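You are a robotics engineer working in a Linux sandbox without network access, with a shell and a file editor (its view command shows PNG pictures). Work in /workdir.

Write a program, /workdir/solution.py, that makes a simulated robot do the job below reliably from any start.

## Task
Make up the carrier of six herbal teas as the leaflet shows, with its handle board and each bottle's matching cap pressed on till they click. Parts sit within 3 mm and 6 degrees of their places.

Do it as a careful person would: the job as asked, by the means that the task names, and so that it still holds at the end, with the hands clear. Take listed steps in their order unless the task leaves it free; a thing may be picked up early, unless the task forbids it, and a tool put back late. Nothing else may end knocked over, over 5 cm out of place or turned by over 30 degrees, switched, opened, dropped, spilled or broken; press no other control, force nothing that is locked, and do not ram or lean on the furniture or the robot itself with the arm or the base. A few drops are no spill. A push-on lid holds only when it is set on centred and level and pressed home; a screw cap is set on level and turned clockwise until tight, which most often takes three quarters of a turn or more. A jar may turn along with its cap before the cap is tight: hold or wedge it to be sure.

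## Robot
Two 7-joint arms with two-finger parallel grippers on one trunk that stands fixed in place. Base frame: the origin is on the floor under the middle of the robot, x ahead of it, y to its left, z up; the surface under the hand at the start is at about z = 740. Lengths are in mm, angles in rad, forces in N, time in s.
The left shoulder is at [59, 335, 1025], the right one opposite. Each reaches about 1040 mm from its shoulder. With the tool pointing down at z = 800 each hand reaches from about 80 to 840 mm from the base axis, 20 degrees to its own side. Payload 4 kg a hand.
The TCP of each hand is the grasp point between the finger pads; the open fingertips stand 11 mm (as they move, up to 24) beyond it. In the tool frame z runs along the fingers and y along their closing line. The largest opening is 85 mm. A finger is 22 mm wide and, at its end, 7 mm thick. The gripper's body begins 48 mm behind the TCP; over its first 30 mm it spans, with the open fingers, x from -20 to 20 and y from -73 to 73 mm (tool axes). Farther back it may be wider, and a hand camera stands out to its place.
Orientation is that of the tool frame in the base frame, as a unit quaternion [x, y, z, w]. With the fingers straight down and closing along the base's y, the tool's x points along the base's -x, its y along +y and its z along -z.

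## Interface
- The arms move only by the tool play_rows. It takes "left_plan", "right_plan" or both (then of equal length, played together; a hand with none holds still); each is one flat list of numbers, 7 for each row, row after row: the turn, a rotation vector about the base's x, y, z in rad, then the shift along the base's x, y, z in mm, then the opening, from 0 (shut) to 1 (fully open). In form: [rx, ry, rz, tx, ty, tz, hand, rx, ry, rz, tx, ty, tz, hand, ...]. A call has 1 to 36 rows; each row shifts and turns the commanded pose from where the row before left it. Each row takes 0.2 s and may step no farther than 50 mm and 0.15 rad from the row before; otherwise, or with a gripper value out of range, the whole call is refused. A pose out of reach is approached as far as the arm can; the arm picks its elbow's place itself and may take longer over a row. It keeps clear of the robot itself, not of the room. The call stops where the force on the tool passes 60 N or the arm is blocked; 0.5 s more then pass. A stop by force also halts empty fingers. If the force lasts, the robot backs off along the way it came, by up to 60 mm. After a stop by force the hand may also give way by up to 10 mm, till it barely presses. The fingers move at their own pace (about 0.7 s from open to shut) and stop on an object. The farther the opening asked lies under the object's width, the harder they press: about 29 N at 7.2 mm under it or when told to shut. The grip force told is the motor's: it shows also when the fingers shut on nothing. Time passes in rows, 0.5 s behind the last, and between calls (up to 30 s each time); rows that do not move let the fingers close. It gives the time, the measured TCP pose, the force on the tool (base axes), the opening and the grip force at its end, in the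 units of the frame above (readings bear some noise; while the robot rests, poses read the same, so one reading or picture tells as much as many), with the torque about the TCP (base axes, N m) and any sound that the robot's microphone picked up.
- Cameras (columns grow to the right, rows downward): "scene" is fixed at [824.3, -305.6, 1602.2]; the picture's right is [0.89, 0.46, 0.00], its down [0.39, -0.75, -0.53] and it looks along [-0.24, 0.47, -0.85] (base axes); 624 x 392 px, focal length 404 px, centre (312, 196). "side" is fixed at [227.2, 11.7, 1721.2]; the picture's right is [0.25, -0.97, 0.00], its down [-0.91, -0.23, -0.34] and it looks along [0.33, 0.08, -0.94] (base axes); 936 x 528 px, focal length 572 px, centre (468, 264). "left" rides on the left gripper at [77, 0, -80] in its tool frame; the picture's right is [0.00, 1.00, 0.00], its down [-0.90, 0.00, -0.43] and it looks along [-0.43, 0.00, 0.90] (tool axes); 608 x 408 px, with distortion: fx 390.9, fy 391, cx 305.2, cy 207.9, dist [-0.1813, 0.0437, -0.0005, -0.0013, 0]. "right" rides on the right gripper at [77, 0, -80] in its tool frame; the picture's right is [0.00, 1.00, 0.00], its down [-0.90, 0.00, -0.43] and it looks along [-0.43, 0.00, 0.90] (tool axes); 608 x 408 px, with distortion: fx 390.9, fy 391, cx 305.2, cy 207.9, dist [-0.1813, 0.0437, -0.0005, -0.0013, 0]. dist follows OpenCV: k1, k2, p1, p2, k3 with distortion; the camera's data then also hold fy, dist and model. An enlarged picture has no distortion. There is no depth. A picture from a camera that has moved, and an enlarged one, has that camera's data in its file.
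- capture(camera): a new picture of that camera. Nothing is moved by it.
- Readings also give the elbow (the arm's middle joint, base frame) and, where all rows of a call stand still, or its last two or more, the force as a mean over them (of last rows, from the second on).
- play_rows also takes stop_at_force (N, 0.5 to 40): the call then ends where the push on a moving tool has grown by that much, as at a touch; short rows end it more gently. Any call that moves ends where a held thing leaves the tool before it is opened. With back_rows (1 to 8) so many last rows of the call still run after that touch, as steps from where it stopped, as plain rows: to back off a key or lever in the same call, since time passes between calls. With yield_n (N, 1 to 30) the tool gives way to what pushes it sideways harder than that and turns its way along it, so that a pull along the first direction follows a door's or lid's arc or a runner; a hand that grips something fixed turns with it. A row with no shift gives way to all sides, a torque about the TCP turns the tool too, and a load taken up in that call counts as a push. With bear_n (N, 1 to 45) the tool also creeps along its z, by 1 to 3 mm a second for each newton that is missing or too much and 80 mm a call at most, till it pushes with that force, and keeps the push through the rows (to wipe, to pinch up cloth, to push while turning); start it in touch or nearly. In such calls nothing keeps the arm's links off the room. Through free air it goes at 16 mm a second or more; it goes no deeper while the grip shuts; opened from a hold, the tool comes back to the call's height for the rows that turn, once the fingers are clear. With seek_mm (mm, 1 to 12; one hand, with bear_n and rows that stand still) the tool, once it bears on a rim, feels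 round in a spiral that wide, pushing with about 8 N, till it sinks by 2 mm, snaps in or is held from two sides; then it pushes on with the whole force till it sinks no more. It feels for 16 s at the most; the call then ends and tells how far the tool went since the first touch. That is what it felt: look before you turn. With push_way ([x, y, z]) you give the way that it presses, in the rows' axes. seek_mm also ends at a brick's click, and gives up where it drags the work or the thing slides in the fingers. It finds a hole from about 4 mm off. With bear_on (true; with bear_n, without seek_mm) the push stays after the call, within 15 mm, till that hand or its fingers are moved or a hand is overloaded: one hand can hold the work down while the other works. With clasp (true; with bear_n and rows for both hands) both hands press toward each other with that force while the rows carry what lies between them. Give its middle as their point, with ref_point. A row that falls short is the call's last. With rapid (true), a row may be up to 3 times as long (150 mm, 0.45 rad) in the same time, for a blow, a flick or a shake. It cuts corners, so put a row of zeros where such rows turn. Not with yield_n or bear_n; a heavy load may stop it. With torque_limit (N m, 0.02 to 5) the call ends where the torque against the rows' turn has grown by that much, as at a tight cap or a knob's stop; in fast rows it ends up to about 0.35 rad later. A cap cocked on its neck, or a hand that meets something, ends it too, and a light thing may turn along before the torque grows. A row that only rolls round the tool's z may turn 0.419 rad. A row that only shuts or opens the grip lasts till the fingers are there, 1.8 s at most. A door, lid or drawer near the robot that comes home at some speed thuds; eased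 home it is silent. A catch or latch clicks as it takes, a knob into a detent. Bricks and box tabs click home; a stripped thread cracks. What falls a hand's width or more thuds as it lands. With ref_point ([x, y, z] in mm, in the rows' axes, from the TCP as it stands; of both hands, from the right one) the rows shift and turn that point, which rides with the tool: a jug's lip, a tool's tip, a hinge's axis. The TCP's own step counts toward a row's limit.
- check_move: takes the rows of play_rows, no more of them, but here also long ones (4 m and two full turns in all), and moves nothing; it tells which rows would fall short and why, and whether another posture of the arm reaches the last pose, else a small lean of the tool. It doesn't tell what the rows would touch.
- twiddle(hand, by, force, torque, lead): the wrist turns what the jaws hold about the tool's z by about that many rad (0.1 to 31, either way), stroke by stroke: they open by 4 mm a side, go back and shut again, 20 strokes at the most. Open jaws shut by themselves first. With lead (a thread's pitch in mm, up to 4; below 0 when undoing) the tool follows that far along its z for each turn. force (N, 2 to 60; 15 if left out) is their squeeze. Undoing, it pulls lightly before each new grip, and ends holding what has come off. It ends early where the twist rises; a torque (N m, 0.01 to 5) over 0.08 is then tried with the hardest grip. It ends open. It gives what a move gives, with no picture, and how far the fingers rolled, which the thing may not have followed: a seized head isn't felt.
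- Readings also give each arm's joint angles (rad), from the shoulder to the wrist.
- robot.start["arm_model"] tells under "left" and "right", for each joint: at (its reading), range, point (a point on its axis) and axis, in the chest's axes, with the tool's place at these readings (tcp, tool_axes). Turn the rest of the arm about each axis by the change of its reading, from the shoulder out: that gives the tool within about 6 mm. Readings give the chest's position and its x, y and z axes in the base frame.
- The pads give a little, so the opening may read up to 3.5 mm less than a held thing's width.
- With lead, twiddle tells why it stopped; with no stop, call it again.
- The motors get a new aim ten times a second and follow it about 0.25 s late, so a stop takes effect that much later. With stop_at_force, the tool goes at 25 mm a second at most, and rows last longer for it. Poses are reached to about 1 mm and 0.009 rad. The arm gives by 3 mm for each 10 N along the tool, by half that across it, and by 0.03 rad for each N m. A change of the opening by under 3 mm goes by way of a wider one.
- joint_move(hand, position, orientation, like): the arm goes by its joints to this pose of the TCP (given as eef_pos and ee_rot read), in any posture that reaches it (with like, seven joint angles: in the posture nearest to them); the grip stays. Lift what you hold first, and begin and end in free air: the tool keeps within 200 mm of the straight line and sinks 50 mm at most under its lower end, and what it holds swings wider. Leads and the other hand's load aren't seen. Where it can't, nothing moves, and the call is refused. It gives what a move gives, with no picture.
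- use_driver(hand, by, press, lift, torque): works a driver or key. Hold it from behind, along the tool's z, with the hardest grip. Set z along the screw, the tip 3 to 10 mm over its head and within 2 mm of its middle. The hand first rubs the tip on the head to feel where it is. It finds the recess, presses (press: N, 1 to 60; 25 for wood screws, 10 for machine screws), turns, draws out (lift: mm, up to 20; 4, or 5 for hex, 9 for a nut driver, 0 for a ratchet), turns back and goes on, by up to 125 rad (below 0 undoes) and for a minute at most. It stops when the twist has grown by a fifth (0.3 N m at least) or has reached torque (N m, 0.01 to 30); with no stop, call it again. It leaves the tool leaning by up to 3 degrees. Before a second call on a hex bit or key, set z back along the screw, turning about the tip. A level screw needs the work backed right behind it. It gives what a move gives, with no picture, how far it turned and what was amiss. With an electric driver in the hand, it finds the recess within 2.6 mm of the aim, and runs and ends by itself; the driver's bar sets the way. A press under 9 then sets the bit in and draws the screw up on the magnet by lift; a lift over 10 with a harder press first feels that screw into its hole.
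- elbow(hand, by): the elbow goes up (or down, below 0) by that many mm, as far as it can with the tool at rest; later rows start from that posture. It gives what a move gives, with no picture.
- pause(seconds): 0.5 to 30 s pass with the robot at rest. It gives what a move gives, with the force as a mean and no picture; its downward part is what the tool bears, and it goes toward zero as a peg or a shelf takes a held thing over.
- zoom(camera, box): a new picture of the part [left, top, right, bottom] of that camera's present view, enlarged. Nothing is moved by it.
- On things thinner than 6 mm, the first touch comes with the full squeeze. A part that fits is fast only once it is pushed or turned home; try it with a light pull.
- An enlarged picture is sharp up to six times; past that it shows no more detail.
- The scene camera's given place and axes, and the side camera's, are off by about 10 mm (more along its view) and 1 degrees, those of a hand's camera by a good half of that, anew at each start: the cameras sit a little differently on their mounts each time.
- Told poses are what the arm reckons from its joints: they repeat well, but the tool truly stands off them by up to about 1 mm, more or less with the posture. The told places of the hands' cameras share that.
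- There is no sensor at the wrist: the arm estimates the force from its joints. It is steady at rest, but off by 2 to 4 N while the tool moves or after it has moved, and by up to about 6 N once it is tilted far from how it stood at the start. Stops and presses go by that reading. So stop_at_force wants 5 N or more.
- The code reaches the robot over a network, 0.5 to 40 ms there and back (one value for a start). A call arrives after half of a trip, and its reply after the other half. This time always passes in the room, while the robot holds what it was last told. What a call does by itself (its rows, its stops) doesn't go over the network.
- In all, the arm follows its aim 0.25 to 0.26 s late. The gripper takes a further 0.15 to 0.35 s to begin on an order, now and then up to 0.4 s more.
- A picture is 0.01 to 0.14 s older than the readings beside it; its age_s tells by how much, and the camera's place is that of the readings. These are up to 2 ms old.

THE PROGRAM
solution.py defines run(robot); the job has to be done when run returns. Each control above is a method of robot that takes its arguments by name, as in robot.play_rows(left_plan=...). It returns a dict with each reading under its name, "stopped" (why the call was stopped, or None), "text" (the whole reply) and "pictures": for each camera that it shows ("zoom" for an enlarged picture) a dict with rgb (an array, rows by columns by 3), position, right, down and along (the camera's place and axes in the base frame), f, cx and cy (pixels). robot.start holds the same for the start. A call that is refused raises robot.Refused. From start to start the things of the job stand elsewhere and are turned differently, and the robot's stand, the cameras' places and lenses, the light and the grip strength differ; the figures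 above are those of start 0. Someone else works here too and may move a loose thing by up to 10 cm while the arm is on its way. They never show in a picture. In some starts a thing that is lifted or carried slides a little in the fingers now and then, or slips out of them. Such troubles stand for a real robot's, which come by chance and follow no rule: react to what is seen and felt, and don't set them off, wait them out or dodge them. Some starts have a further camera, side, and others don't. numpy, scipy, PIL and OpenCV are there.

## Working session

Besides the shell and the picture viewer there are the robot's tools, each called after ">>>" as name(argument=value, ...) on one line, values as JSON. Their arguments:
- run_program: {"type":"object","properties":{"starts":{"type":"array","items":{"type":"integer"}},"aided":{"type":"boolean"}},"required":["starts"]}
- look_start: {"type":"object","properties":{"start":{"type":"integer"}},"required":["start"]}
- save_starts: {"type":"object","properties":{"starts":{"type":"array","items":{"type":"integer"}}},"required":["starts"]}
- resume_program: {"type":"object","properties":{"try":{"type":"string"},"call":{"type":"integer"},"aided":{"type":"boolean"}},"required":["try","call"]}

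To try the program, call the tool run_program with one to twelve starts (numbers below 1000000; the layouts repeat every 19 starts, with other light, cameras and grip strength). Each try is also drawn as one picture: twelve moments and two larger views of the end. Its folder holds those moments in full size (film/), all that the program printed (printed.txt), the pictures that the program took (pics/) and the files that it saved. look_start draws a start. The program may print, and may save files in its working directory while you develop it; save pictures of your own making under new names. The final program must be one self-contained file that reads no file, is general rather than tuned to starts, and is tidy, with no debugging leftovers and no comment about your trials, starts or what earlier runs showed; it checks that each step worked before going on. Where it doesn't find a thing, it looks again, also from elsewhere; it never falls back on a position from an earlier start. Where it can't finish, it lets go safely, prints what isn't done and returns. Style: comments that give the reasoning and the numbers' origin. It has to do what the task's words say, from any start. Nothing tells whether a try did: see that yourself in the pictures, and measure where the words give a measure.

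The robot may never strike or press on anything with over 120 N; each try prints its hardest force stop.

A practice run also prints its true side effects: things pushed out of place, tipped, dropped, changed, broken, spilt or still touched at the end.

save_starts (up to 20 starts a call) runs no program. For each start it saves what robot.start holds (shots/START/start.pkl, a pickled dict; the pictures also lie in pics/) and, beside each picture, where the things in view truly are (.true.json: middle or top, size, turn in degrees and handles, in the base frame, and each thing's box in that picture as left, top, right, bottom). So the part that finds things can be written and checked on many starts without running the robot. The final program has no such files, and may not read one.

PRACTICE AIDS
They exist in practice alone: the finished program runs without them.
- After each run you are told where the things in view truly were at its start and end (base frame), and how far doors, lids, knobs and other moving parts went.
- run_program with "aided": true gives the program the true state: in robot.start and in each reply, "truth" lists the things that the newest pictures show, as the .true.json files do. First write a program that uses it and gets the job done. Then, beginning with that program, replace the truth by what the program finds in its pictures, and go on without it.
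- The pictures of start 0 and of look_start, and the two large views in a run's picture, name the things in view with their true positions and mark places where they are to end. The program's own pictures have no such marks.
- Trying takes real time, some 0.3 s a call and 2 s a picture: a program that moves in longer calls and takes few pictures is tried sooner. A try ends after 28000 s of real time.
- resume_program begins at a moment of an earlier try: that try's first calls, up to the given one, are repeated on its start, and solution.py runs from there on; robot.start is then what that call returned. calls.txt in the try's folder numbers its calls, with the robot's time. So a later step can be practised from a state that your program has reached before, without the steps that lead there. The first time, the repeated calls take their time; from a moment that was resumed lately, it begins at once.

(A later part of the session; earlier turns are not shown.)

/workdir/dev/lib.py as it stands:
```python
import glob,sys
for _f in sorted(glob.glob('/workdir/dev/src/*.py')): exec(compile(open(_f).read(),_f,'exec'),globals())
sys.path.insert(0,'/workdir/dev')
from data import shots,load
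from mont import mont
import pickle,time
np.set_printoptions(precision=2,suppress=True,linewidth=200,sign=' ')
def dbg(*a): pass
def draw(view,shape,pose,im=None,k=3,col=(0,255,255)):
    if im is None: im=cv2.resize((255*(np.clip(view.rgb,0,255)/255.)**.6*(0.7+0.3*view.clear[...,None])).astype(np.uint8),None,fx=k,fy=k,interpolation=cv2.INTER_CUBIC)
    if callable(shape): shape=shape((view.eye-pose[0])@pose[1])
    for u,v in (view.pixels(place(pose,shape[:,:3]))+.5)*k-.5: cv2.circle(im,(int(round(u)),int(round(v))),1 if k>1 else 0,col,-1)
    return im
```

```bash
cd /workdir && cat dev/src/60_rescue.py
```

```text
# ---------------------------------------------------------------- getting parts back

SITES = [(730, -70), (650, 120), (560, -90), (680, -240), (690, 310), (500, 280), (470, 60), (500, -300)]
MEETING = np.array([460.0, -20, 1000])      # where a part changes hands, over the low caps
Pinch = collections.namedtuple('Pinch', 'pose middle width least deeper cost')


@functools.lru_cache(maxsize=None)
def pinches(kind):
    """All ways to hold a part, in its own frame. Each begins as the middle between the pads,
    their closing line, the way in, the width, and how far past the middle the pads'
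    leading corner must get and may get. The pose is that of the fingertips."""
    x, y, z = np.eye(3)
    turns = [spin(yaw) for yaw in range(0, 180, 15)]
    if kind in OUTLINE:
        rows = outline(kind)
        inward = np.cross(rows[:, 3:], y)
        ways = [(row[:3] + 9 * way, y, way, 5, 9, 12) for row, way in zip(rows[::4], inward[::4])
                if Thing(kind, at(0, 0, 0)).gaps(row[None, :3] - 3 * way)[0] > 0]
        # Flat, a divider is held across its height and the handle by the bar over its hole.
        height, width, half = (33, 66, 44) if kind == 'divider' else (160.5, 19, 22)
        ways += [(shift * x + height * z, z, way, width, 0.5, 11)
                 for shift in range(-half, half + 1, 11) for way in (y, -y)]
    elif kind == 'bottle':
        ways = [(height * z, a @ y, side * a @ x, width, 9, 13) for a in turns for side in (1, -1)
                for height, width in ((25, 50.6), (45, 50.6), (58, 50.6), (72, 50.6), (119, 31))]
        ways += [(118 * z, a @ y, -z, 31, 4, 5) for a in turns]
    else:
        ways = [(7.25 * z, a @ y, side * z, 38, 1, 5) for a in turns for side in (1, -1)]
        ways += [(7.25 * z, z, side * a @ x, 14.5, -4, 2) for a in turns[::2] for side in (1, -1)]
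    found = []
    for middle, line, way, width, least, most in ways:
        for lean in np.radians([0, 12, -12, 24, -24, 36, -36, 46, -46] + [4, -4, 8, -8] * (least < 1)):
            fingers = turn(lean * line) @ way
            tips = middle + fingers * (least - 11 * abs(np.sin(lean))) / np.cos(lean)
            # The farther the weight hangs from the pads, the sooner the part swings in them.
            cost = abs(lean) + np.linalg.norm(middle - 0.45 * HEIGHT[kind] * z) / HEIGHT[kind]
            found += [Pinch((tips, np.column_stack([np.cross(side * line, fingers), side * line, fingers])),
                            middle, width, least, most - least, cost) for side in (1, -1)]
    return found


def spread(pinch):
    """The opening on the way in."""
    return round(pinch.width + (14 if pinch.width == 5 else 10))


def closed(pinch):
    return backed(pinch.pose, tip(pinch.width))


def reaching(pinch):
    """Points of the open hand at a pinch and on its way in."""
    points = hand_points(spread(pinch))
    return np.vstack([place(backed(pinch.pose, tip(spread(pinch)) + back), points) for back in (0, 15, 45)])


def upright(pinch):
    """Whether the part can be set on its foot from that pinch, the wrist leaning by 47 degrees at most."""
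    return pinch.pose[1][2, 2] < -0.68 and abs(pinch.pose[1][2, 1]) < 0.1


def bare(views, points):
    """Whether most views that have these points of the worktop show it grey and without an edge."""
    votes = []
    for view in views:
        uv = view.pixels(points)
        if view.sees(uv).all():
            rise = [np.abs(view.read(view.rgb, uv + d) - view.read(view.rgb, uv - d)).mean(1) for d in 2 * np.eye(2)]
            votes.append(np.max(rise) < 22 and shares(view.read(view.rgb, uv))['grey'] > 0.97)
    return len(votes) and np.mean(votes) > 0.3


class Rescuer(Bench):
    """Finds a part that has fallen, however it lies, and stands it on the worktop again."""

    def scan(self, x, y):
        hand, x = self.left if y > -110 else self.right, np.clip(x, 520, 720)
        self.park(self.other(hand))
        views = [self.look_from(hand, x + dx, min(y, 360) + dy, 1110, 25 if x > 600 else 15)
                 for dx, dy in ((0, 0), (40, 0), (0, 40), (-40, 0), (0, -40))]
        return views[0], stereo(views)

    def seek(self, kind, colour):
        """Scans where a part was lost and then all over, each time from other places.
        Gives the part and the cloud of all else."""
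        views, cloud = list(self.views), np.zeros((0, 3))
        for site in ([] if self.lost is None else [self.lost[:2]]) + SITES:
            site = np.add(site, ((0, 0), (-35, 55), (35, -55))[self.vain % 3])
            view, points = self.scan(*site)
            views, cloud = views + [view], np.vstack([cloud, points])
            agree, thing = find_fallen(nearest(views, view.eye, 6), points, kind, colour, self.things())
            dbg('seek', kind, site, '%.2f' % agree, thing.middle() if agree else '')
            if agree > 0.4 and np.linalg.norm(thing.middle()[:2] - site) > 70:
                view, points = self.scan(*thing.middle()[:2])
                views, cloud = views + [view], np.vstack([cloud, points])
                agree, thing = find_fallen(nearest(views, view.eye, 6), points, kind, colour, self.things(), [thing.pose])
            if agree > (0.42 if kind == 'bottle' else 0.52):
                dbg('FOUND', thing, '%.2f' % agree, thing.middle(), 'tilt %.0f' % np.degrees(angle(thing.pose[1][:, 2], UP)))
                cloud = cloud[cloud[:, 2] > TABLE + 7]
                return thing, cloud[np.min([t.gaps(cloud) for t in self.things() + [thing]], 0) > 5]
        self.vain += 1
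        raise Setback(f'no {Thing(kind, None, colour)} was found')

    def pick_ways(self, thing, cloud):
        """The pinches that a hand can get to, as (cost, hand, pinch), the best first."""
        tree, alone, ways = cKDTree(cloud), Thing(thing.kind, at(0, 0, 0)), []
        for pinch in pinches(thing.kind):
            pose = join(thing.pose, closed(pinch))
            tilt = angle(pose[1][:, 2], -UP)
            hands = [hand for hand in (self.left, self.right)
                     if tilt < 1.05 and hand.spare(raised(pose, 10)) > 0 and hand.strain(pose) < 1]
            points = reaching(pinch) if hands else None
            if not hands or alone.gaps(points).min() < 1:
                continue
            points = place(thing.pose, points)
            room = min(self.clearance(points, thing), tree.query(points, distance_upper_bound=12)[0].min() - 1.5)
            if room > 0.3 and points[:, 2].min() > TABLE - 1.5:
                tried = sum(np.linalg.norm(pose[0] - p) + 40 * np.linalg.norm(pose[1] - a) < 25
                            for (p, a), _ in self.tried)
                # A full bottle held beside its middle swings down in the pads as it is lifted.
                lever = np.linalg.norm((place(thing.pose, pinch.middle) - thing.middle())[:2]) * (thing.kind == 'bottle')
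                # Where the worktop stops the fingers, leaning pads hold a board by their corners only.
                shallow = 10 * tilt * (thing.kind in OUTLINE and points[:, 2].min() < TABLE + 5)
                cost = (pinch.cost + tilt + 3 / min(room, 8) + 2 * tried + 1.5 * (not upright(pinch))
                        + (lever / 30) ** 2 + shallow)
                ways += [(cost + hand.strain(pose) + 10 / (10 + hand.spare(pose)), hand, pinch) for hand in hands]
        return sorted(ways, key=lambda way: way[0])

    def meeting(self, giver, kind, given):
        """How the other hand can take over so that it can stand the part up: its pinch,
        and the part's pose in the air in which both wrists are most at ease."""
        taker, alone, ways = self.other(giver), Thing(kind, at(0, 0, 0)), []
        held = closed(given)
        tree = cKDTree(np.vstack([place(held, hand_points(round(given.width))), reaching(given)]))
        for pinch in filter(upright, pinches(kind)):
            points = reaching(pinch)
            between = angle(held[1][:, 2], pinch.pose[1][:, 2])
            room = tree.query(points, distance_upper_bound=30)[0].min() if between > 1.2 else 0
            if room > (6 if kind == 'cap' else 9) and alone.gaps(points).min() > 1:
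                ways.append((pinch.cost + 20 / min(room, 30), pinch))
        best = np.inf, None, None
        for cost, pinch in sorted(ways, key=lambda way: way[0])[:12]:
            across = unit(pinch.pose[1][:, 2] - held[1][:, 2])      # toward the giver's wrist
            for yaw in (-30, 0, 30):
                side = spin(yaw) @ [0, 1 if giver is self.left else -1, 0]
                level = Rot.align_vectors([side], [across])[0].as_matrix()
                for roll in np.radians(np.arange(0, 360, 20)):
                    axes = turn(roll * side) @ level
                    pose = MEETING - axes @ (held[0] + pinch.pose[0]) / 2, axes
                    tools = join(pose, held), join(pose, closed(pinch))
                    strain = max(giver.strain(tools[0]), taker.strain(tools[1]))
                    rising = max(t[1][2, 2] for t in tools)
                    # An open bottle's mouth never points down.
                    if strain < 1 and rising < 0.1 and (kind != 'bottle' or axes[2, 2] > -0.1):
                        best = min(best, (cost + 2 * strain + rising, pinch, pose), key=lambda found: found[0])
        return best[1:]

    def close_on(self, hand, thing, pinch):
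        """From 45 mm before a pinch: looks, feels its way in as deep as it may, and grips."""
        giver = self.other(hand)
        view = hand.look()
        if giver.load is thing:
            view = view.without([place(giver.pose, hull) for hull in finger_hulls(giver.opening)])
        pose, agree = fit_freely([view], thing.kind, thing.pose, 2.0, 0.0)
        dbg('close_on', thing, pose[0] - thing.pose[0], '%.2f' % agree)
        if agree < 0.2:
            raise Setback(f'the {thing} has moved', thing.middle())
        thing.pose = pose if agree > 0.4 else thing.pose
        tips = join(thing.pose, pinch.pose)
        way, ready = tips[1][:, 2], backed(tips, tip(spread(pinch)))
        hand.go(backed(ready, 35), pace=15)
        touched = hand.feel(7, (27, 3), (8 + pinch.deeper, 1), way=way)
        short = (ready[0] - hand.pose[0]) @ way
        dbg('felt', touched, '%.1f' % short)
        if short > (1.0 if 0 < pinch.least < 1 else 2.5):
            raise Setback(f'the fingers touched something on the way to the {thing}', thing.middle())
        # The tips swing forward as the fingers close.
        hand.go(backed(hand.pose if touched else hand.aim, tip(pinch.width) - tip(spread(pinch))), pace=10)
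        hand.grip(0)
        for back in (5, 3) if pinch.width == 5 else ():
            if hand.opening > pinch.width + 3:      # the pads hold what it leans on too: a shallower grip
                dbg('SHALLOWER', hand.opening)
                hand.grip(hand.opening + 4)
                hand.go(backed(hand.aim, back), pace=10)
                hand.grip(0)
        if abs(hand.opening - pinch.width) > 3.8:
            raise Setback(f'the fingers missed the {thing}', thing.middle())
        # The pads have squared the part and brought it to their middle.
        hold = undo(backed(pinch.pose, (tips[0] - hand.pose[0]) @ way))
        hand.load, hand.hold, hand.width, hand.first = thing, hold, pinch.width, None
        hand.source = None if upright(pinch) else hand.pose

    def review(self, hand):
        """Looks with both cameras how the load really sits: it may have swung about the
        closing line, which the holder's alone can't tell. Gives that swing."""
        own, load = hand.look(), hand.load
        views = own, self.other(hand).look().without([place(own.tool, h) for h in finger_hulls(hand.opening)])
        pivot = join(own.tool, at(0, 0, tip(hand.width) - 10))
        within = join(undo(pivot), join(own.tool, hand.hold))

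        def edges(eye):
            rows = silhouette(load.kind, place(undo(within), eye))
            return np.c_[place(within, rows[:, :3]), rows[:, 3:] @ within[1].T]

        fits = []
        for swing in np.arange(-0.75, 0.8, 0.15):
            start = join(pivot, (np.zeros(3), turn((0, swing, 0))))
            start = nudge(views[1], edges, None, start, lattice((8, 2), 0, (8, 2), 0, (0.06, 0.03), 0))
            pose, agree = fit(views, edges, None, start, (2, 0.7, 2, 0.01, 0.05, 0.01))
            fits.append((agree - 0.15 * abs(swing), pose))
        agree, pose = max(fits + [(fit(views, edges, None, pivot, (1, 0.7, 1, 0.01, 0.01, 0.01))[1] + 0.04, pivot)],
                          key=lambda found: found[0])
        dbg('review', load, '%.2f' % agree, place(undo(pivot), pose[0]), np.degrees(rotvec(pivot[1].T @ pose[1])))
        pose = pose if agree > 0.33 else pivot
        load.pose = join(pose, within)
        hand.hold = join(undo(own.tool), load.pose)
        return abs(rotvec(pivot[1].T @ pose[1])[1])

    def hand_over(self, giver, given):
        """The other hand takes the load over in the air. If the load
        has swung in the pads, the meeting is planned anew."""
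        taker, thing = self.other(giver), giver.load
        for last in (False, False, True):
            pinch, pose = self.meeting(giver, thing.kind, given._replace(pose=backed(undo(giver.hold), -tip(given.width))))
            if not pinch:
                raise Setback(f'the {thing} cannot change hands as it is held')
            self.travel(giver, giver.carrying(pose))
            ready = backed(join(pose, pinch.pose), tip(spread(pinch)))
            taker.go(*taker.route(taker.aim, backed(ready, 130))[1:], opening=spread(pinch), pace=30)
            if self.review(giver) < 0.15 or last:
                break
            self.park(taker)
        taker.go(backed(join(thing.pose, pinch.pose), tip(spread(pinch)) + 45), pace=20)
        self.close_on(taker, thing, pinch)
        giver.let_go(min(WIDE, giver.width + 14))
        giver.go(backed(giver.aim, 30), backed(giver.aim, 110), pace=15)
        self.park(giver)

    def spots(self, hand):
        """Free places on the worktop for the load, those with most room round them first.
        Places from which it is hard to take again come last."""
        load = hand.load
        points = load.points()
        foot = np.unique(points[:, :2].round(), axis=0) @ np.eye(2, 3)
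        others = np.vstack([hull for t in self.things() for hull in t.hulls()])
        places = lattice((165, 15), (315, 15), (180, 15)) + (585, 115, 0)
        feet = np.einsum('kij,nj->kni', spin(places[:, 2:])[:, :2], foot) + places[:, None, :2]
        # The gripper passes over the caps and the rack, but needs room beside taller things.
        low, high = (cKDTree(some[:, :2]).query(feet)[0].min(1) for some in (others, others[others[:, 2] > TABLE + 30]))
        cost = 50 / np.clip(low, 1, 30) + 250 / np.clip(high, 1, 110) + np.linalg.norm(places[:, :2] - hand.aim[0][:2], axis=1) / 300
        around = (foot[:, None] + lattice((8, 4), (8, 4), 0)).reshape(-1, 3)
        fingers, awkward = hand_points(round(hand.width + 20)), []
        for k in np.argsort(cost + 99 * (low < 11))[:min(2500, (low >= 11).sum())]:
            pose = at(*places[k, :2], TABLE, places[k, 2])
            there = hand.carrying(pose)
            if (hand.spare(raised(there, 30)) > 0 and hand.strain(there) < 1 and bare(self.views, place(pose, around))
                    and self.clearance(place(there, fingers)) > 6):
                if len(awkward) < 150 and not self.handy(Thing(load.kind, pose, load.colour)):
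                    awkward.append(pose)
                else:
                    yield pose
        yield from awkward

    def set_down(self, hand):
        """Stands the load on the worktop, by touch. A board stands on its edge."""
        load, taken = hand.load, []
        for pose in self.spots(hand):
            if any(apart(pose, other) < 60 for other in taken):
                continue
            dbg('set_down', load, pose[0], heading(pose[1][:, 0]))
            self.travel(hand, hand.within_reach(raised(hand.carrying(pose), 30)), above=True)
            hand.go(hand.within_reach(raised(hand.carrying(pose), 60)), raised(hand.carrying(pose), 28), pace=20)
            hand.feel(7, (14, 3), (24, 1.5))
            over = join(hand.pose, hand.hold)[0][2] - TABLE
            dbg('stood %.1f' % over)
            hand.go(hand.pose)
            taken.append(pose)
            if over < 11 or len(taken) > 3:
                hand.let_go(hand.width + 20)
                load.pose = pose
                self.loose.append(load)
                hand.go(backed(hand.aim, 25), raised(backed(hand.aim, 25), 20), pace=12)
                return
        raise Setback(f'there is no free place for the {load}')

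    def lay_back(self, hand):
        """Lays the load where and as it was picked up, by touch."""
        self.travel(hand, hand.within_reach(raised(hand.source, 40)))
        hand.feel(7, (45, 2))
        hand.let_go(min(WIDE, hand.width + 10))
        hand.go(backed(hand.pose, 45), pace=12)

    def best_way(self, thing, cloud):
        """The hand and pinch for a part, if there is one from which it can be stood up."""
        for _, hand, pinch in self.pick_ways(thing, cloud)[:12]:
            if upright(pinch) or self.meeting(hand, thing.kind, pinch)[0]:
                return hand, pinch
        return None, None

    def press_on(self, hand, tips, opening, force):
        """Brings the fingertips down on something by touch; tips is their pose on it."""
        self.park(self.other(hand))
        self.travel(hand, hand.within_reach(raised(backed(tips, tip(opening)), 25)), opening)
        return hand.feel(force, (12, 3), (26, 1.0))

    def slides(self, thing, cloud, opening):
        """Ways to draw a part aside, as (hand, its fingertips' pose, shift), those that end on
        open worktop first. It may shove caps on its way, but nothing else."""
        body, tree = place(thing.pose, thing.points()), cKDTree(cloud)
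        others = [t for t in self.things() if t is not thing and t.kind != 'cap']
        plan = cKDTree(np.vstack([cloud] + [hull for t in others for hull in t.hulls()])[:, :2])

        def hits(points):
            return ((np.min([t.gaps(points) for t in others], 0) < -2) | (tree.query(points)[0] < 2.5)).sum()

        def crowding(shift):
            x, y, _ = thing.middle() + shift
            afar = max(0, abs(x - 580) - 120) + max(0, abs(y - 100) - 280)      # from where the hands work well
            return np.exp(-plan.query((body + shift)[:, :2])[0] / 25).mean() + (afar + np.linalg.norm(shift) / 3) / 300

        def can_draw(hand, tips, way):
            poses = [backed((tips[0] + s, tips[1]), tip(opening)) for s in (*way[::3], way[-1])]
            if any(hand.spare(raised(pose, 25)) < 0 or hand.strain(pose) > 1 for pose in poses):
                return False
            points = np.vstack([place(raised(pose, 7), hand_points(opening)) for pose in poses])
            return self.clearance(points, thing) > 2 and tree.query(points, distance_upper_bound=4)[0].min() > 3

        tops = thing.middle() + np.outer((0, 35, -35) if thing.kind in OUTLINE else (0,), thing.pose[1][:, 0])
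        tops[:, 2] = [body[np.linalg.norm((body - top)[:, :2], axis=1) < 22, 2].max() for top in tops]
        grips = [(hand, (top, tool(yaw, tilt))) for top in tops for tilt in (5, 15, 25, 35)
                 for yaw in (0, -30, 30, -60, 60) for hand in (self.left, self.right)]
        at_first = hits(body)
        for shift in sorted((s for s in lattice((135, 15), (135, 15), 0) if np.linalg.norm(s) > 25), key=crowding):
            way = np.outer(np.linspace(0, 1, int(np.linalg.norm(shift) / 5)), shift)
            if all(hits(body + s) <= at_first + 2 for s in way):
                yield from itertools.islice(((*grip, shift) for grip in grips if can_draw(*grip, way)), 1)

    def draw_aside(self, thing, cloud):
        """Draws a part, with the fingertips pressed on its top, to where it can be gripped."""
        opening, here = 30 * (thing.kind in OUTLINE), thing.pose
        ways = list(itertools.islice(self.slides(thing, cloud, opening), 30))
        if not ways:
            raise Setback(f'the {thing} cannot be gripped as it lies', thing.middle())

        def cost(way):
            thing.pose = here[0] + way[2], here[1]
            if thing.kind in OUTLINE and abs(here[1][2, 1]) > 0.9:
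                thing.pose = laid_flat(thing)
            return min([cost for cost, *_ in self.pick_ways(thing, cloud)[:1]], default=99)

        hand, tips, shift = ways[np.argmin([cost(way) + rank / 30 for rank, way in enumerate(ways)])]
        thing.pose = here[0] + shift, here[1]
        dbg('DRAW', hand.side, thing, tips[0], shift, len(ways))
        self.lost = thing.middle()
        if self.press_on(hand, tips, opening, 7):
            rows = int(np.linalg.norm(shift) / 5)
            hand.play([(np.zeros(3), shift / rows)] * rows, bear_n=8)
        hand.play([(np.zeros(3), 6 * UP)] * 4)
        hand.aim, hand.moves = hand.pose, 1     # the tool has crept to keep its push

    def make_room(self, thing, cloud):
        """Moves away a standing part that bars a pinch, or else the fallen part itself."""
        loose, self.loose = self.loose, []
        pinch = self.best_way(thing, cloud)[1]
        self.loose = loose
        if pinch and loose:
            points = place(thing.pose, reaching(pinch))
            barring = min(loose, key=lambda t: t.gaps(points).min())
            if barring.gaps(points).min() < 1 and self.best_way(barring, cloud)[1]:
                self.loose.remove(barring)
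                self.fallen.append(barring)
                return self.rescue(barring, cloud)
        return self.draw_aside(thing, cloud)

    def rescue(self, thing, cloud):
        """Picks a part up as it lies, changes hands if it can't be stood up so, and sets it down.
        Two grips that failed at one place mean that something unseen is in the way."""
        hand, pinch = self.best_way(thing, cloud)
        if not pinch:
            return self.make_room(thing, cloud)
        if sum(np.linalg.norm(thing.middle() - middle) < 12 for _, middle in self.tried) % 3 == 2:
            self.tried.append((thing.pose, thing.middle()))
            return self.draw_aside(thing, cloud)
        ready = backed(join(thing.pose, pinch.pose), tip(spread(pinch)))
        dbg('RESCUE', hand.side, pinch.middle, pinch.width, 'tilt %.0f' % np.degrees(angle(ready[1][:, 2], -UP)), '' if upright(pinch) else 'handover')
        self.tried.append((join(thing.pose, closed(pinch)), thing.middle()))
        self.park(self.other(hand))
        self.travel(hand, hand.within_reach(backed(ready, 45)), spread(pinch))
        self.close_on(hand, thing, pinch)
        self.fallen.remove(thing)
        hand.feel(25, (25, 3), way=UP)
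        if not upright(pinch):
            self.hand_over(hand, pinch)
            hand = self.other(hand)
        self.set_down(hand)
        self.park(hand)
```

```bash
cd /workdir && cat dev/src/70_job.py; cat dev/build.py dev/drop.py dev/boards.py dev/ed.py
```

```text
# ---------------------------------------------------------------- the job

# How far above its seat a part's foot meets the first thing that it could catch on.
ENTRY = {'divider': 54.0, 'handle': 66.0, 'bottle': 66.0, 'cap': 10.5}
# Where a part is tried if it catches: a board has only 1 mm of play along its length.
MISSES = (0, 0), (-1.3, 0), (1.3, 0), (0, 0), (-2.6, 0), (2.6, 0), (0, 1.5), (0, -1.5)
SLIDE = 12.0        # how far a part may have slid down in the fingers unseen
ATTEMPTS = 12       # at one step


class Job(Rescuer):
    """Takes the parts that stand ready and puts them in their seats."""

    def spot(self, hand, thing):
        """Looks at a loose part from close by; it must be about where it was."""
        views = [hand.look()]
        for bottle in find_bottles(views, thing.pose[0], 140, 0.75):
            if self.outside(bottle) and min(apart(bottle.pose, t.pose) for t in self.things()) > 15:
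                raise Setback('a bottle has been moved')
        turns = (0.06, 0.02) if thing.kind in OUTLINE else 0
        pose, agree = thing.fitted(views, lattice((9, 1), (9, 1), 0, 0, 0, turns))
        dbg('spot', thing, pose[0], pose[0] - thing.pose[0], '%.2f' % agree)
        if agree < 0.5 or thing.kind == 'cap' and hollow(views, pose):
            raise Setback(f'the {thing} is not as it was', thing.pose[0])
        thing.pose = pose

    def settle(self, hand, thing, reach):
        """A last look at a part between or just under the fingers."""
        view = hand.look()
        ways = lattice((1.5 if thing.kind in OUTLINE else reach, 0.75), (reach, 0.75), 0, 0, 0, 0)
        pose, agree = thing.fitted([view], ways, 0.7)
        dbg('settle', thing, pose[0] - thing.pose[0], '%.2f' % agree)
        if agree < 0.45:
            raise Setback(f'the {thing} has been moved', thing.pose[0])
        thing.pose = pose
        return view

    def sight_carrier(self, hand, view):
        """Finds the carrier's rim again, less what the load and the parts in it hide."""
        view, before = view.without(hand.load.hulls()), self.carrier.pose

        def tried(pose):
            self.move_carrier(pose)
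            hidden = [hull for t in self.placed + self.loose for hull in t.hulls(TABLE + HEIGHT['carrier'] + 13)]
            return self.carrier.fitted([view.without(hidden)], lattice((6, 1), (6, 1), 0, 0, 0, (0.03, 0.015)))

        pose, agree = tried(before)
        if agree < 0.7:
            yaws = heading(before[1][:, 0]) + np.arange(-45, 46, 1.5)
            for _, elsewhere in search([view], RIM, WOOD, TABLE, before[0], 120, yaws, 2):
                found = tried(elsewhere)
                if found[1] > max(0.7, agree + 0.2):
                    pose, agree = found
        dbg('carrier', pose[0], '%.2f' % heading(pose[1][:, 0]), pose[0] - before[0], '%.2f' % agree)
        self.move_carrier(pose if agree > 0.45 else before)
        if agree <= 0.45:
            raise Setback('the carrier is not where it was')

    def sight_load(self, hand, view, hold):
        """Where a bottle or cap is seen in the tool frame. Between the pads
        it can only slide along them and swing about the closing line."""
        load = hand.load
        pivot = np.array([0, 0, HEIGHT[load.kind] - 6]), np.eye(3)

        def edges(eye):
            return load.edges(eye + pivot[0]) - np.r_[pivot[0], 0, 0, 0]

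        pose = join(join(view.tool, hold), pivot)
        slack = (3, 0.5, 3, 0.005, 0.08, 0.005)
        best = fit([view], edges, load.mix, pose, slack, 1.5)
        if best[1] < 0.7:
            pose = nudge(view, edges, load.mix, pose, lattice((8, 1), 0, (12, 1), 0, (0.36, 0.04), 0))
            again = fit([view], edges, load.mix, pose, slack, 1.5)
            best = again if again[1] > best[1] + 0.15 else best
        return join(undo(view.tool), join(best[0], undo(pivot))), best[1]

    def check_load(self, hand, view):
        """Follows a slide in the fingers. The change since the grip is used, so that what the
        fit always gets wrong drops out; a pixel or so comes with the changing light. A board
        is seen edge-on and shows too little: there the touch tells."""
        load, (hold, first) = hand.load, hand.first
        if load.kind not in OUTLINE:
            seen, agree = self.sight_load(hand, view, first)
            then, now = join(view.tool, first), join(view.tool, seen)
            shape = load.edges(place(undo(then), view.eye))
            uv, left = view.across(place(then, shape[:, :3]), shape[:, 3:] @ then[1].T)
            moved = (np.abs(((view.pixels(place(now, shape[:, :3])) - uv) * left).sum(1)) * view.sees(uv)).max()
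            slid = moved > 1.5 and agree > 0.4 and now[0][2] < then[0][2] + 2       # nothing slides upward
            hand.hold = join(join(seen, undo(first)), hold) if slid else hold
            dbg('load', load, '%.2f moved %.1f' % (agree, moved), place(undo(hold), hand.hold[0]), np.degrees(rotvec(hold[1].T @ hand.hold[1])), 'SLIDE' if slid else 'slide?' if moved > 1.5 else '')
        load.pose = join(view.tool, hand.hold)

    def take(self, hand, kind, colour, goal):
        """Grips the loose part of that sort that suits the goal best."""
        plans = [(self.choose(hand, t, goal), t) for t in self.loose if (t.kind, t.colour) == (kind, colour)]
        if not plans:
            raise Setback(f'no {Thing(kind, goal, colour)} stands ready')
        plan, thing = min(plans, key=lambda found: found[0][0])
        if plan[0] == np.inf:
            self.awkward += [thing] * 2
            raise Setback(f'there is no room to grip the {thing}')
        _, grip, thing.pose, turned = plan
        dbg('take', thing, thing.pose[0], 'cost %.1f yaw %.0f put %.0f tilt %.0f' % (plan[0], heading(thing.pose[1][:, 0]), heading(turned[1][:, 0]), np.degrees(angle(grip[1][:, 2], -UP))))
        self.awkward.append(thing)
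        self.travel(hand, hand.within_reach(raised(join(thing.pose, grip), 60)), OPENING[kind][0], above=True)
        self.spot(hand, thing)
        hand.go(raised(join(thing.pose, grip), 28))
        self.settle(hand, thing, 6)
        hand.go(raised(join(thing.pose, grip), 22))
        if hand.feel(8, (22, 4)):
            raise Setback(f'the fingers touched something on the way to the {thing}', thing.pose[0])
        hand.grip(0)
        if abs(hand.opening - WIDTH[kind]) > 3.8:
            raise Setback(f'the fingers missed the {thing}', thing.pose[0])
        view = self.settle(hand, thing, 8)
        self.awkward.remove(thing)
        self.loose.remove(thing)
        thing.turn = goal[1].T @ turned[1]
        hand.load, hand.hold, hand.width, hand.source = thing, join(undo(view.tool), thing.pose), WIDTH[kind], None
        hand.first = hand.hold, None if kind in OUTLINE else self.sight_load(hand, view, hand.hold)[0]

    def target(self, hand, seat):
        """Looks at the load and at where it is to go; gives that pose."""
        view = hand.look()
        self.check_load(hand, view)
        self.sight_carrier(hand, view)
        goal = self.goal(seat)
        return goal[0], goal[1] @ hand.load.turn

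    def mouth(self, hand, goal):
        """The cap's seat on the bottle as it really stands: it has 2 mm of play in its cell."""
        bottle = min((t for t in self.placed if t.kind == 'bottle'), key=lambda t: apart(t.pose, goal))
        view = hand.look()
        self.check_load(hand, view)
        hidden = [hull for t in self.placed if t.kind == 'handle' for hull in t.hulls(bottle.pose[0][2] + 140)]
        pose, agree = bottle.fitted([view.without(hand.load.hulls() + hidden)], lattice((5, 0.5), (5, 0.5), 0, 0, 0, 0))
        dbg('mouth', pose[0], pose[0] - bottle.pose[0], '%.2f' % agree)
        if agree < 0.5:
            raise Setback(f'the mouth of the {bottle} was not made out')
        bottle.pose, bottle.seat = pose, join(undo(self.carrier.pose), pose)
        return place(pose, (0, 0, 113.5)), goal[1]

    def lower(self, hand, goal):
        """Lowers the load from just over its entry by touch; True if it is home. The stop
        comes a quarter second late, so the rows are short where a touch is likely."""
        kind = hand.load.kind

        def short():
            return (join(hand.pose, hand.hold)[0] - goal[0])[2]

        hand.clicked = False
        legs = [(30, 1.0)] if kind == 'cap' else [(25.5, 1.5), (ENTRY[kind] - 25, 4), (21, 1.5)]
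        hand.feel(7, *legs)
        dbg('lowered %.1f' % short(), hand.clicked, (hand.stopped or '')[:50])
        # A snap takes some force, and a divider may drag in its grooves.
        stiff = {'cap': short() < 7, 'handle': short() < SLIDE + 6, 'divider': 2 < short() < ENTRY[kind] - 15}
        if stiff.get(kind) and not hand.clicked:
            hand.feel(22, (max(short(), 0) + 10, 1.0))
            dbg('pressed %.1f' % short(), hand.clicked, (hand.stopped or '')[:50])
        home = hand.clicked if kind in ('cap', 'handle') else short() < SLIDE
        hand.play([(np.zeros(3), max(0.0, (hand.pose[0] - hand.aim[0])[2]) * UP)])      # take the push off
        return home

    def seat(self, thing, goal):
        thing.pose, thing.seat = goal, join(undo(self.carrier.pose), goal)
        self.placed.append(thing)

    def put(self, hand, seat):
        """Brings the load to its seat, lets go and looks whether it is there."""
        load, kind = hand.load, hand.load.kind
        # A bottle comes down 10 mm off the handle; a cap waits over the handle, where
        # the camera sees the mouth past it.
        aside = {'bottle': (10 * np.sign(seat[0]), 0, 0), 'cap': (-35, 0, 44)}.get(kind, (0, 0, 0))
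        over = ENTRY[kind] + (8 if kind == 'cap' else SLIDE)

        def waiting(goal):
            pose = goal[0] + self.carrier.pose[1] @ aside + (ENTRY[kind] + 18) * UP, goal[1]
            return hand.within_reach(hand.carrying(pose))

        goal = self.goal(seat)
        # The handle and the leaning hand would hide the carrier, so that look is from short of it.
        self.travel(hand, waiting((goal[0] - [0, 110 * (kind == 'handle'), 0], goal[1] @ load.turn)), above=True)
        for _ in range(3):
            before = self.carrier.pose
            goal = self.target(hand, seat)
            self.travel(hand, waiting(goal), above=True)
            if apart(before, self.carrier.pose) < 15:
                break
        for miss in MISSES:
            if kind == 'cap':
                goal = self.mouth(hand, goal)
                hand.go(hand.carrying(raised(goal, ENTRY[kind] + 60)), pace=20)
            else:
                hand.go(waiting(goal), pace=20)
                goal = self.target(hand, seat)
            aim = place(goal, (*miss, 0)), goal[1]
            hand.go(hand.carrying(raised(aim, over)), pace=15)
            if self.lower(hand, goal):
                break
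            hand.go(hand.carrying(raised(aim, ENTRY[kind] + (60 if kind == 'cap' else 16))), waiting(goal), pace=10)
        else:
            raise Setback(f'the {load} does not go in')
        hand.load = None
        self.seat(load, goal)
        hand.grip(OPENING[kind][1])
        hand.go(raised(hand.aim, 20), raised(hand.aim, 68), pace=20)
        pose, agree = load.fitted([hand.look()], lattice((4, 0.5), (4, 0.5), 0, 0, 0, 0))
        dbg('placed', load, pose[0] - goal[0], '%.2f' % agree)
        if not hand.clicked and (agree < 0.45 or np.linalg.norm(pose[0] - goal[0]) > 5):
            self.placed.remove(load)
            raise Setback(f'the {load} does not sit right', goal[0])

    def step(self, kind, colour, seat):
        left, right, goal = self.left, self.right, self.goal(seat)
        hand = self.user(kind)
        dividers = [t for t in self.loose if t.kind == 'divider']
        if kind == 'divider' and any(t.kind == 'handle' and apart(t.pose, d.pose) < 70 for t in self.loose for d in dividers):
            # The handle stands too close beside the last divider: the right hand holds it
            # out of the way, toward the robot and just over the caps.
            if min(self.choose(left, t, goal)[0] for t in dividers) > 12:
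                self.park(left)
                self.take(right, 'handle', None, self.goal(STEPS[2][2]))
                self.travel(right, (right.aim[0] + (-120, -85, 28), right.aim[1]))
        if kind == 'handle':
            self.park(left)
            back = right.aim[0] + (0, 125, 0), right.aim[1]     # it is not raised beside the other job's things
            if right.load and self.clearance(place(back, right.load_points())) > 12:
                right.go(back, pace=30)
        if not hand.load:
            self.take(hand, kind, colour, goal)
        self.put(hand, seat)
        if kind == 'handle':
            self.park(right)

    def clear_hands(self):
        """Draws both hands back from what they touch, sets down what they hold and parks them."""
        hands = sorted((self.left, self.right), key=lambda hand: hand.load is not None)
        for hand in hands:
            if not hand.load:
                hand.grip(min(WIDE, max(hand.ask, hand.opening + 15)))
                hand.go(hand.within_reach(backed(hand.aim, 30)), pace=15)
        for hand in hands:
            if hand.load:
                self.lay_back(hand) if hand.source else self.set_down(hand)
            self.park(hand)

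    def dropped_home(self, thing, step):
        """Whether a part has dropped into the seat that was due. One that snaps in is pressed on."""
        goal, hand, snaps = self.goal(step[2]), self.user(thing.kind), thing.kind in ('handle', 'cap')
        if ((thing.kind, thing.colour) != step[:2] or angle(thing.pose[1][:, 2], UP) > 0.12
                or apart(thing.pose, goal) > 6 or not -6 < (thing.pose[0] - goal[0])[2] < 6 + 8 * snaps):
            return False
        if snaps:
            top = place(goal, (0, 0, HEIGHT[thing.kind]))
            self.press_on(hand, hand.within_reach(raised((top, tool(0, 0)), 4)), 0, 22)
            proud = place(hand.pose, hand_points(0))[:, 2].min() - top[2]
            dbg('PROUD', proud)
            hand.go(hand.within_reach(raised(hand.aim, 25)), pace=12)
            if proud > 3:
                return False
        self.seat(thing, goal)
        return True

    def recover(self):
        """After a setback: looks at everything anew, and stands up the part that is due if it is
        missing; first of all the handle, which may lie on others. A part that twice could not
        be taken where it stands is moved to where there is room. True if nothing was amiss."""
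        wanted = STEPS[len(self.placed):]
        self.clear_hands()
        self.survey(wanted)
        for thing in list(self.loose):
            if sum(apart(thing.pose, t.pose) < 12 for t in self.awkward) > 1:
                self.awkward = [t for t in self.awkward if apart(thing.pose, t.pose) >= 12]
                self.loose.remove(thing)
                self.lost = thing.pose[0]
        sorts = [sort for sort in self.missing(wanted) if sort[0] == 'handle'] + self.missing(wanted[:1])
        self.fallen = [t for t in self.fallen if (t.kind, t.colour) in set(self.missing(wanted)) - set(sorts[:1])]
        if not sorts:
            return True
        thing, cloud = self.seek(*sorts[0])
        if self.dropped_home(thing, wanted[0]):
            return False
        if (thing.kind in OUTLINE and abs(thing.pose[0][2] - TABLE - 9) < 13 and angle(thing.pose[1][:, 2], UP) < 0.04
                and self.outside(thing) and all(apart(thing.pose, t.pose) > 12 for t in self.retaken) and self.handy(thing)):
            # It stands, but the survey only looks for boards where they stood before.
            self.retaken.append(thing)
            self.loose.append(Thing(thing.kind, at(*thing.pose[0], heading(thing.pose[1][:, 0]))))
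        else:
            self.fallen.append(thing)
            self.rescue(thing, cloud)
        return False

    def confirm(self):
        """The placed parts that a last look from above shows where they belong; a bottle is under its cap."""
        x, y, _ = self.carrier.pose[0]
        views = [self.look_from(self.left, x + dx, y, 1120, tilt) for dx, tilt in ((-50, 15), (0, 25), (50, 30))]
        self.park(self.left)
        for thing in self.placed:
            if thing.kind in ('cap', 'handle'):
                pose, agree = max((thing.fitted([view], lattice((6, 1), (6, 1), 0, 0, 0, 0)) for view in views),
                                  key=lambda found: found[1])
                dbg('final', thing, pose[0] - thing.pose[0], '%.2f' % agree)
                if agree < 0.45:
                    print(f'Not confirmed: the {thing} is not seen in its place')

    def begin(self):
        views = [] if self.left.posture else [self.unfold(hand) for hand in (self.right, self.left)][1]
        self.survey(STEPS, views)
        self.dot = self.find_dot()

    def work(self):
        attempts, upset = collections.Counter(), False
        while len(self.placed) < len(STEPS) and attempts[len(self.placed)] < ATTEMPTS and self.vain < 3:
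            try:
                if not self.dot:
                    self.begin()
                elif upset:
                    attempts[len(self.placed)] += 0.5
                    upset = not self.recover()
                else:
                    self.step(*STEPS[len(self.placed)])
            except (Setback, self.robot.Refused) as setback:
                print('Setback:', str(setback)[:75])
                attempts[len(self.placed)] += 1
                upset = True
                if getattr(setback, 'place', None) is not None:
                    self.lost = setback.place
        for ending in [self.clear_hands] * 2 * upset + [self.confirm] * bool(self.placed):
            try:
                ending()
            except (Setback, self.robot.Refused) as setback:
                print('Setback:', str(setback)[:75])
        left = collections.Counter(str(Thing(kind, None, colour)) for kind, colour, _ in STEPS[len(self.placed):])
        print('Not done: ' + ', '.join(f'{count} {name}' for name, count in left.items()) if left else 'Done')


def run(robot):
    Job(robot).work()
import glob,sys,re
src=''.join(open(f).read() for f in sorted(glob.glob('/workdir/dev/src/*.py')))
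if 'final' in sys.argv:
    src=''.join(l for l in src.splitlines(True) if not l.strip().startswith('dbg('))
else:
    for a in sys.argv[1:]: src+=open('/workdir/dev/%s.py'%a).read()
    src+=open('/workdir/dev/recorder.py').read()
compile(src,'solution.py','exec')
open('/workdir/solution.py','w').write(src);print(len(src.splitlines()),'lines')


# ---- development only: lets some things fall on their way
_play, _take, _init = Hand.play, Job.take, Job.__init__
_D = {'armed': {}, 'todo': [], 'rng': None}


def _init2(self, robot):
    _init(self, robot)
    _D['rng'] = rng = np.random.default_rng(int(abs(robot.start['pictures']['scene']['position'][0]) * 1000))
    _D['todo'] = [int(rng.choice(c)) for c in _CHOICES]
    dbg('TODO', _D['todo'])


def _take2(self, hand, kind, colour, goal):
    _take(self, hand, kind, colour, goal)
    n = 2 if kind == 'handle' else len(self.placed)
    _D['armed'].pop(hand.side, None)
    if n in _D['todo']:
        _D['todo'].remove(n)
        _D['armed'][hand.side] = hand.aim[0][2] + _D['rng'].uniform(*{'divider': (25, 85), 'handle': (20, 85)}.get(kind, (40, 150)))


def _play2(self, steps, **options):
    z = _D['armed'].get(self.side)
    high = np.nonzero(self.aim[0][2] + np.cumsum([s[2] for _, s in steps]) > (z or 0))[0]
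    if not (z and self.load and len(high)) or options:
        return _play(self, steps, **options)
    del _D['armed'][self.side]
    k = int(high[0]) + 1
    steps = steps[:k + 3] + [(np.zeros(3), np.zeros(3))] * 4
    w = (self.width + 4) / WIDE
    plan = [float(v) for i, (t, s) in enumerate(steps) for v in (*t, *s, w if k - 2 <= i < len(steps) - 2 else 0)]
    self.read(self.robot.play_rows(**{self.side + '_plan': plan}))
    dbg('DROP', self.load, k, len(steps), self.pose[0])
    self.aim, self.moves, load, self.load = self.pose, 1, self.load, None
    raise Setback(f'the {load} has slipped out', self.pose[0])


Hand.play, Job.take, Job.__init__ = _play2, _take2, _init2
_CHOICES = [(0, 1, 2), (0, 1, 2), range(3, 9), range(9, 15), range(9, 15)]
_CHOICES = [(0,), (1,), (2,)]
_step = Job.step
class _End(BaseException): pass
def _step2(self, kind, colour, seat):
    if kind == 'bottle': raise _End()
    _step(self, kind, colour, seat)
Job.step = _step2
_run0 = run
def run(robot):
    try: _run0(robot)
    except _End: print('boards in')
H='/workdir/dev/src/30_hand.py';B='/workdir/dev/src/50_bench.py';R='/workdir/dev/src/60_rescue.py';J='/workdir/dev/src/70_job.py';T='/workdir/dev/src/40_things.py';F='/workdir/dev/src/45_fallen.py';V='/workdir/dev/src/20_vision.py';P='/workdir/dev/src/00_head.py'
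def sub(f,a,b):
    s=open(f).read(); assert s.count(a)==1,(f,s.count(a),a); open(f,'w').write(s.replace(a,b))
def between(f,a,b,new):
    s=open(f).read();i=s.index(a);j=s.index(b,i) if b else len(s);open(f,'w').write(s[:i]+new+s[j:])
```

```bash
cd /workdir && cat dev/res.py | head -40; cat dev/tr.py dev/off.py; grep -n "handle" runs/017_63/log.txt | tail -40
```

```text
import sys,re
prev=""
for d in [a for a in sys.argv[1:] if a[0]!="-"]:
    print('==',d)
    for l in open(d+'/log.txt'):
        w=l.split()
        if len(w)<2 or not l.startswith('['): continue
        k=w[1]
        if k=='survey': l=w[0]+' missing '+l.split('missing')[1]
        if k=="seek" and w[-1]=="0.00" or k in("survey","close_on","felt","review","TODO") and "-v" not in sys.argv or "slipped" in l and "DROP" in prev: continue
        prev=l
        if k.isupper() or k in('seek','close_on','felt','review','set_down','stood','pressed') or k=='survey' and '[]' not in l or 'SLIDE' in l or k=='lowered' and not -3.5<float(w[2])<4 or k in('spot','settle','mouth','placed','carrier','final') and float(w[-1])<0.6:
            print(' ',re.sub(r'\[ ','[',re.sub(r'\s+',' ',re.sub(r'(\.\d)\d(?=[ \]].*\])',r'\1',l))).split(' stopped in')[0][:130])
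from lib import *
d,name,a,b=sys.argv[1],sys.argv[2],int(sys.argv[3]),int(sys.argv[4])
prev=None
for s in shots(d):
    if a<=s['n']<=b and s['truth']:
        o=[(np.round(t['centre']).astype(int).tolist(),t['yaw'],t.get('tilt'),t.get('foot_top_z')) for t in s['truth'] if name in t['name']]
        if o: print(s['n'],s['cam'],np.round(s.get('tcp',0),1),o)
from lib import *
class Fake:
    def __init__(s,start): s.start=start
def views(d,only=None):
    """all hand-camera views of a run by call number, with .truth/.w/.cam attached"""
    S=shots(d);start=load(d)[0][3];out={}
    for cam in('left','right'):
        V=[s for s in S if s['cam']==cam and not s['zoom']];h=Hand(Fake(start),cam)
        h.calibrate([s['pic'] for s in V[:3]])
        for s in V:
            if only and s['n'] not in only: continue
            h.opening=s['w'];v=h.view(s['pic']);v.truth,v.w,v.cam=s['truth'],s['w'],cam;out[s['n'] or cam]=v
    return out,S[0]['truth']grep: runs/017_63/log.txt: No such file or directory
```

```bash
cd /workdir && ls runs | tail -30; cat dev/recorder.py; df -h . | tail -1
```

```text
013_start41
013_start42
014_start39
014_start40
014_start43
014_start44
014_start45
014_start46
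015_start39
015_start40
015_start43
015_start44
016_start50
016_start51
016_start52
016_start53
016_start54
016_start55
016_start56
016_start57
017_start52
017_start54
017_start57
017_start58
017_start59
017_start60
017_start61
017_start62
017_start63
017_start64


# ---- development only: records every call
import cv2 as _cv, pickle as _pk, builtins as _bi, traceback as _tb
_LOG = open('log.txt', 'w')
class _Rec:
    def __init__(s, robot):
        s._r = robot; s.Refused = robot.Refused; s.start = robot.start; s.f = open('rec.pkl', 'wb'); s.n = 0; s._dump('start', {}, robot.start)
    def _dump(s, name, k, r):
        q = dict(r)
        if 'pictures' in q: q['pictures'] = {c: {a: (b if a != 'rgb' else _cv.imencode('.png', b)[1].tobytes()) for a, b in p.items()} for c, p in r['pictures'].items()}
        _pk.dump((s.n, name, k, q), s.f); s.f.flush()
    def __getattr__(s, name):
        def call(**k):
            s.n += 1
            try: r = getattr(s._r, name)(**k)
            except s.Refused as e:
                s._dump(name, k, {'refused': str(e)}); raise
            s._dump(name, k, r); return r
        return call
_run = run
_REC = None
def dbg(*a): _bi.print(f'[{_REC.n if _REC else 0}]', *a, file=_LOG, flush=True)
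def print(*a):
    dbg('PRINT', *a)
    if a[0] != 'Setback:': _bi.print(*a)
def run(robot):
    global _REC
    np.set_printoptions(precision=2, suppress=True, linewidth=200)
    _REC = _Rec(robot)
    try: _run(_REC)
    except Exception:
        dbg(_tb.format_exc()); raise
/dev/vda        252G  7.8G   74G  10% /
```

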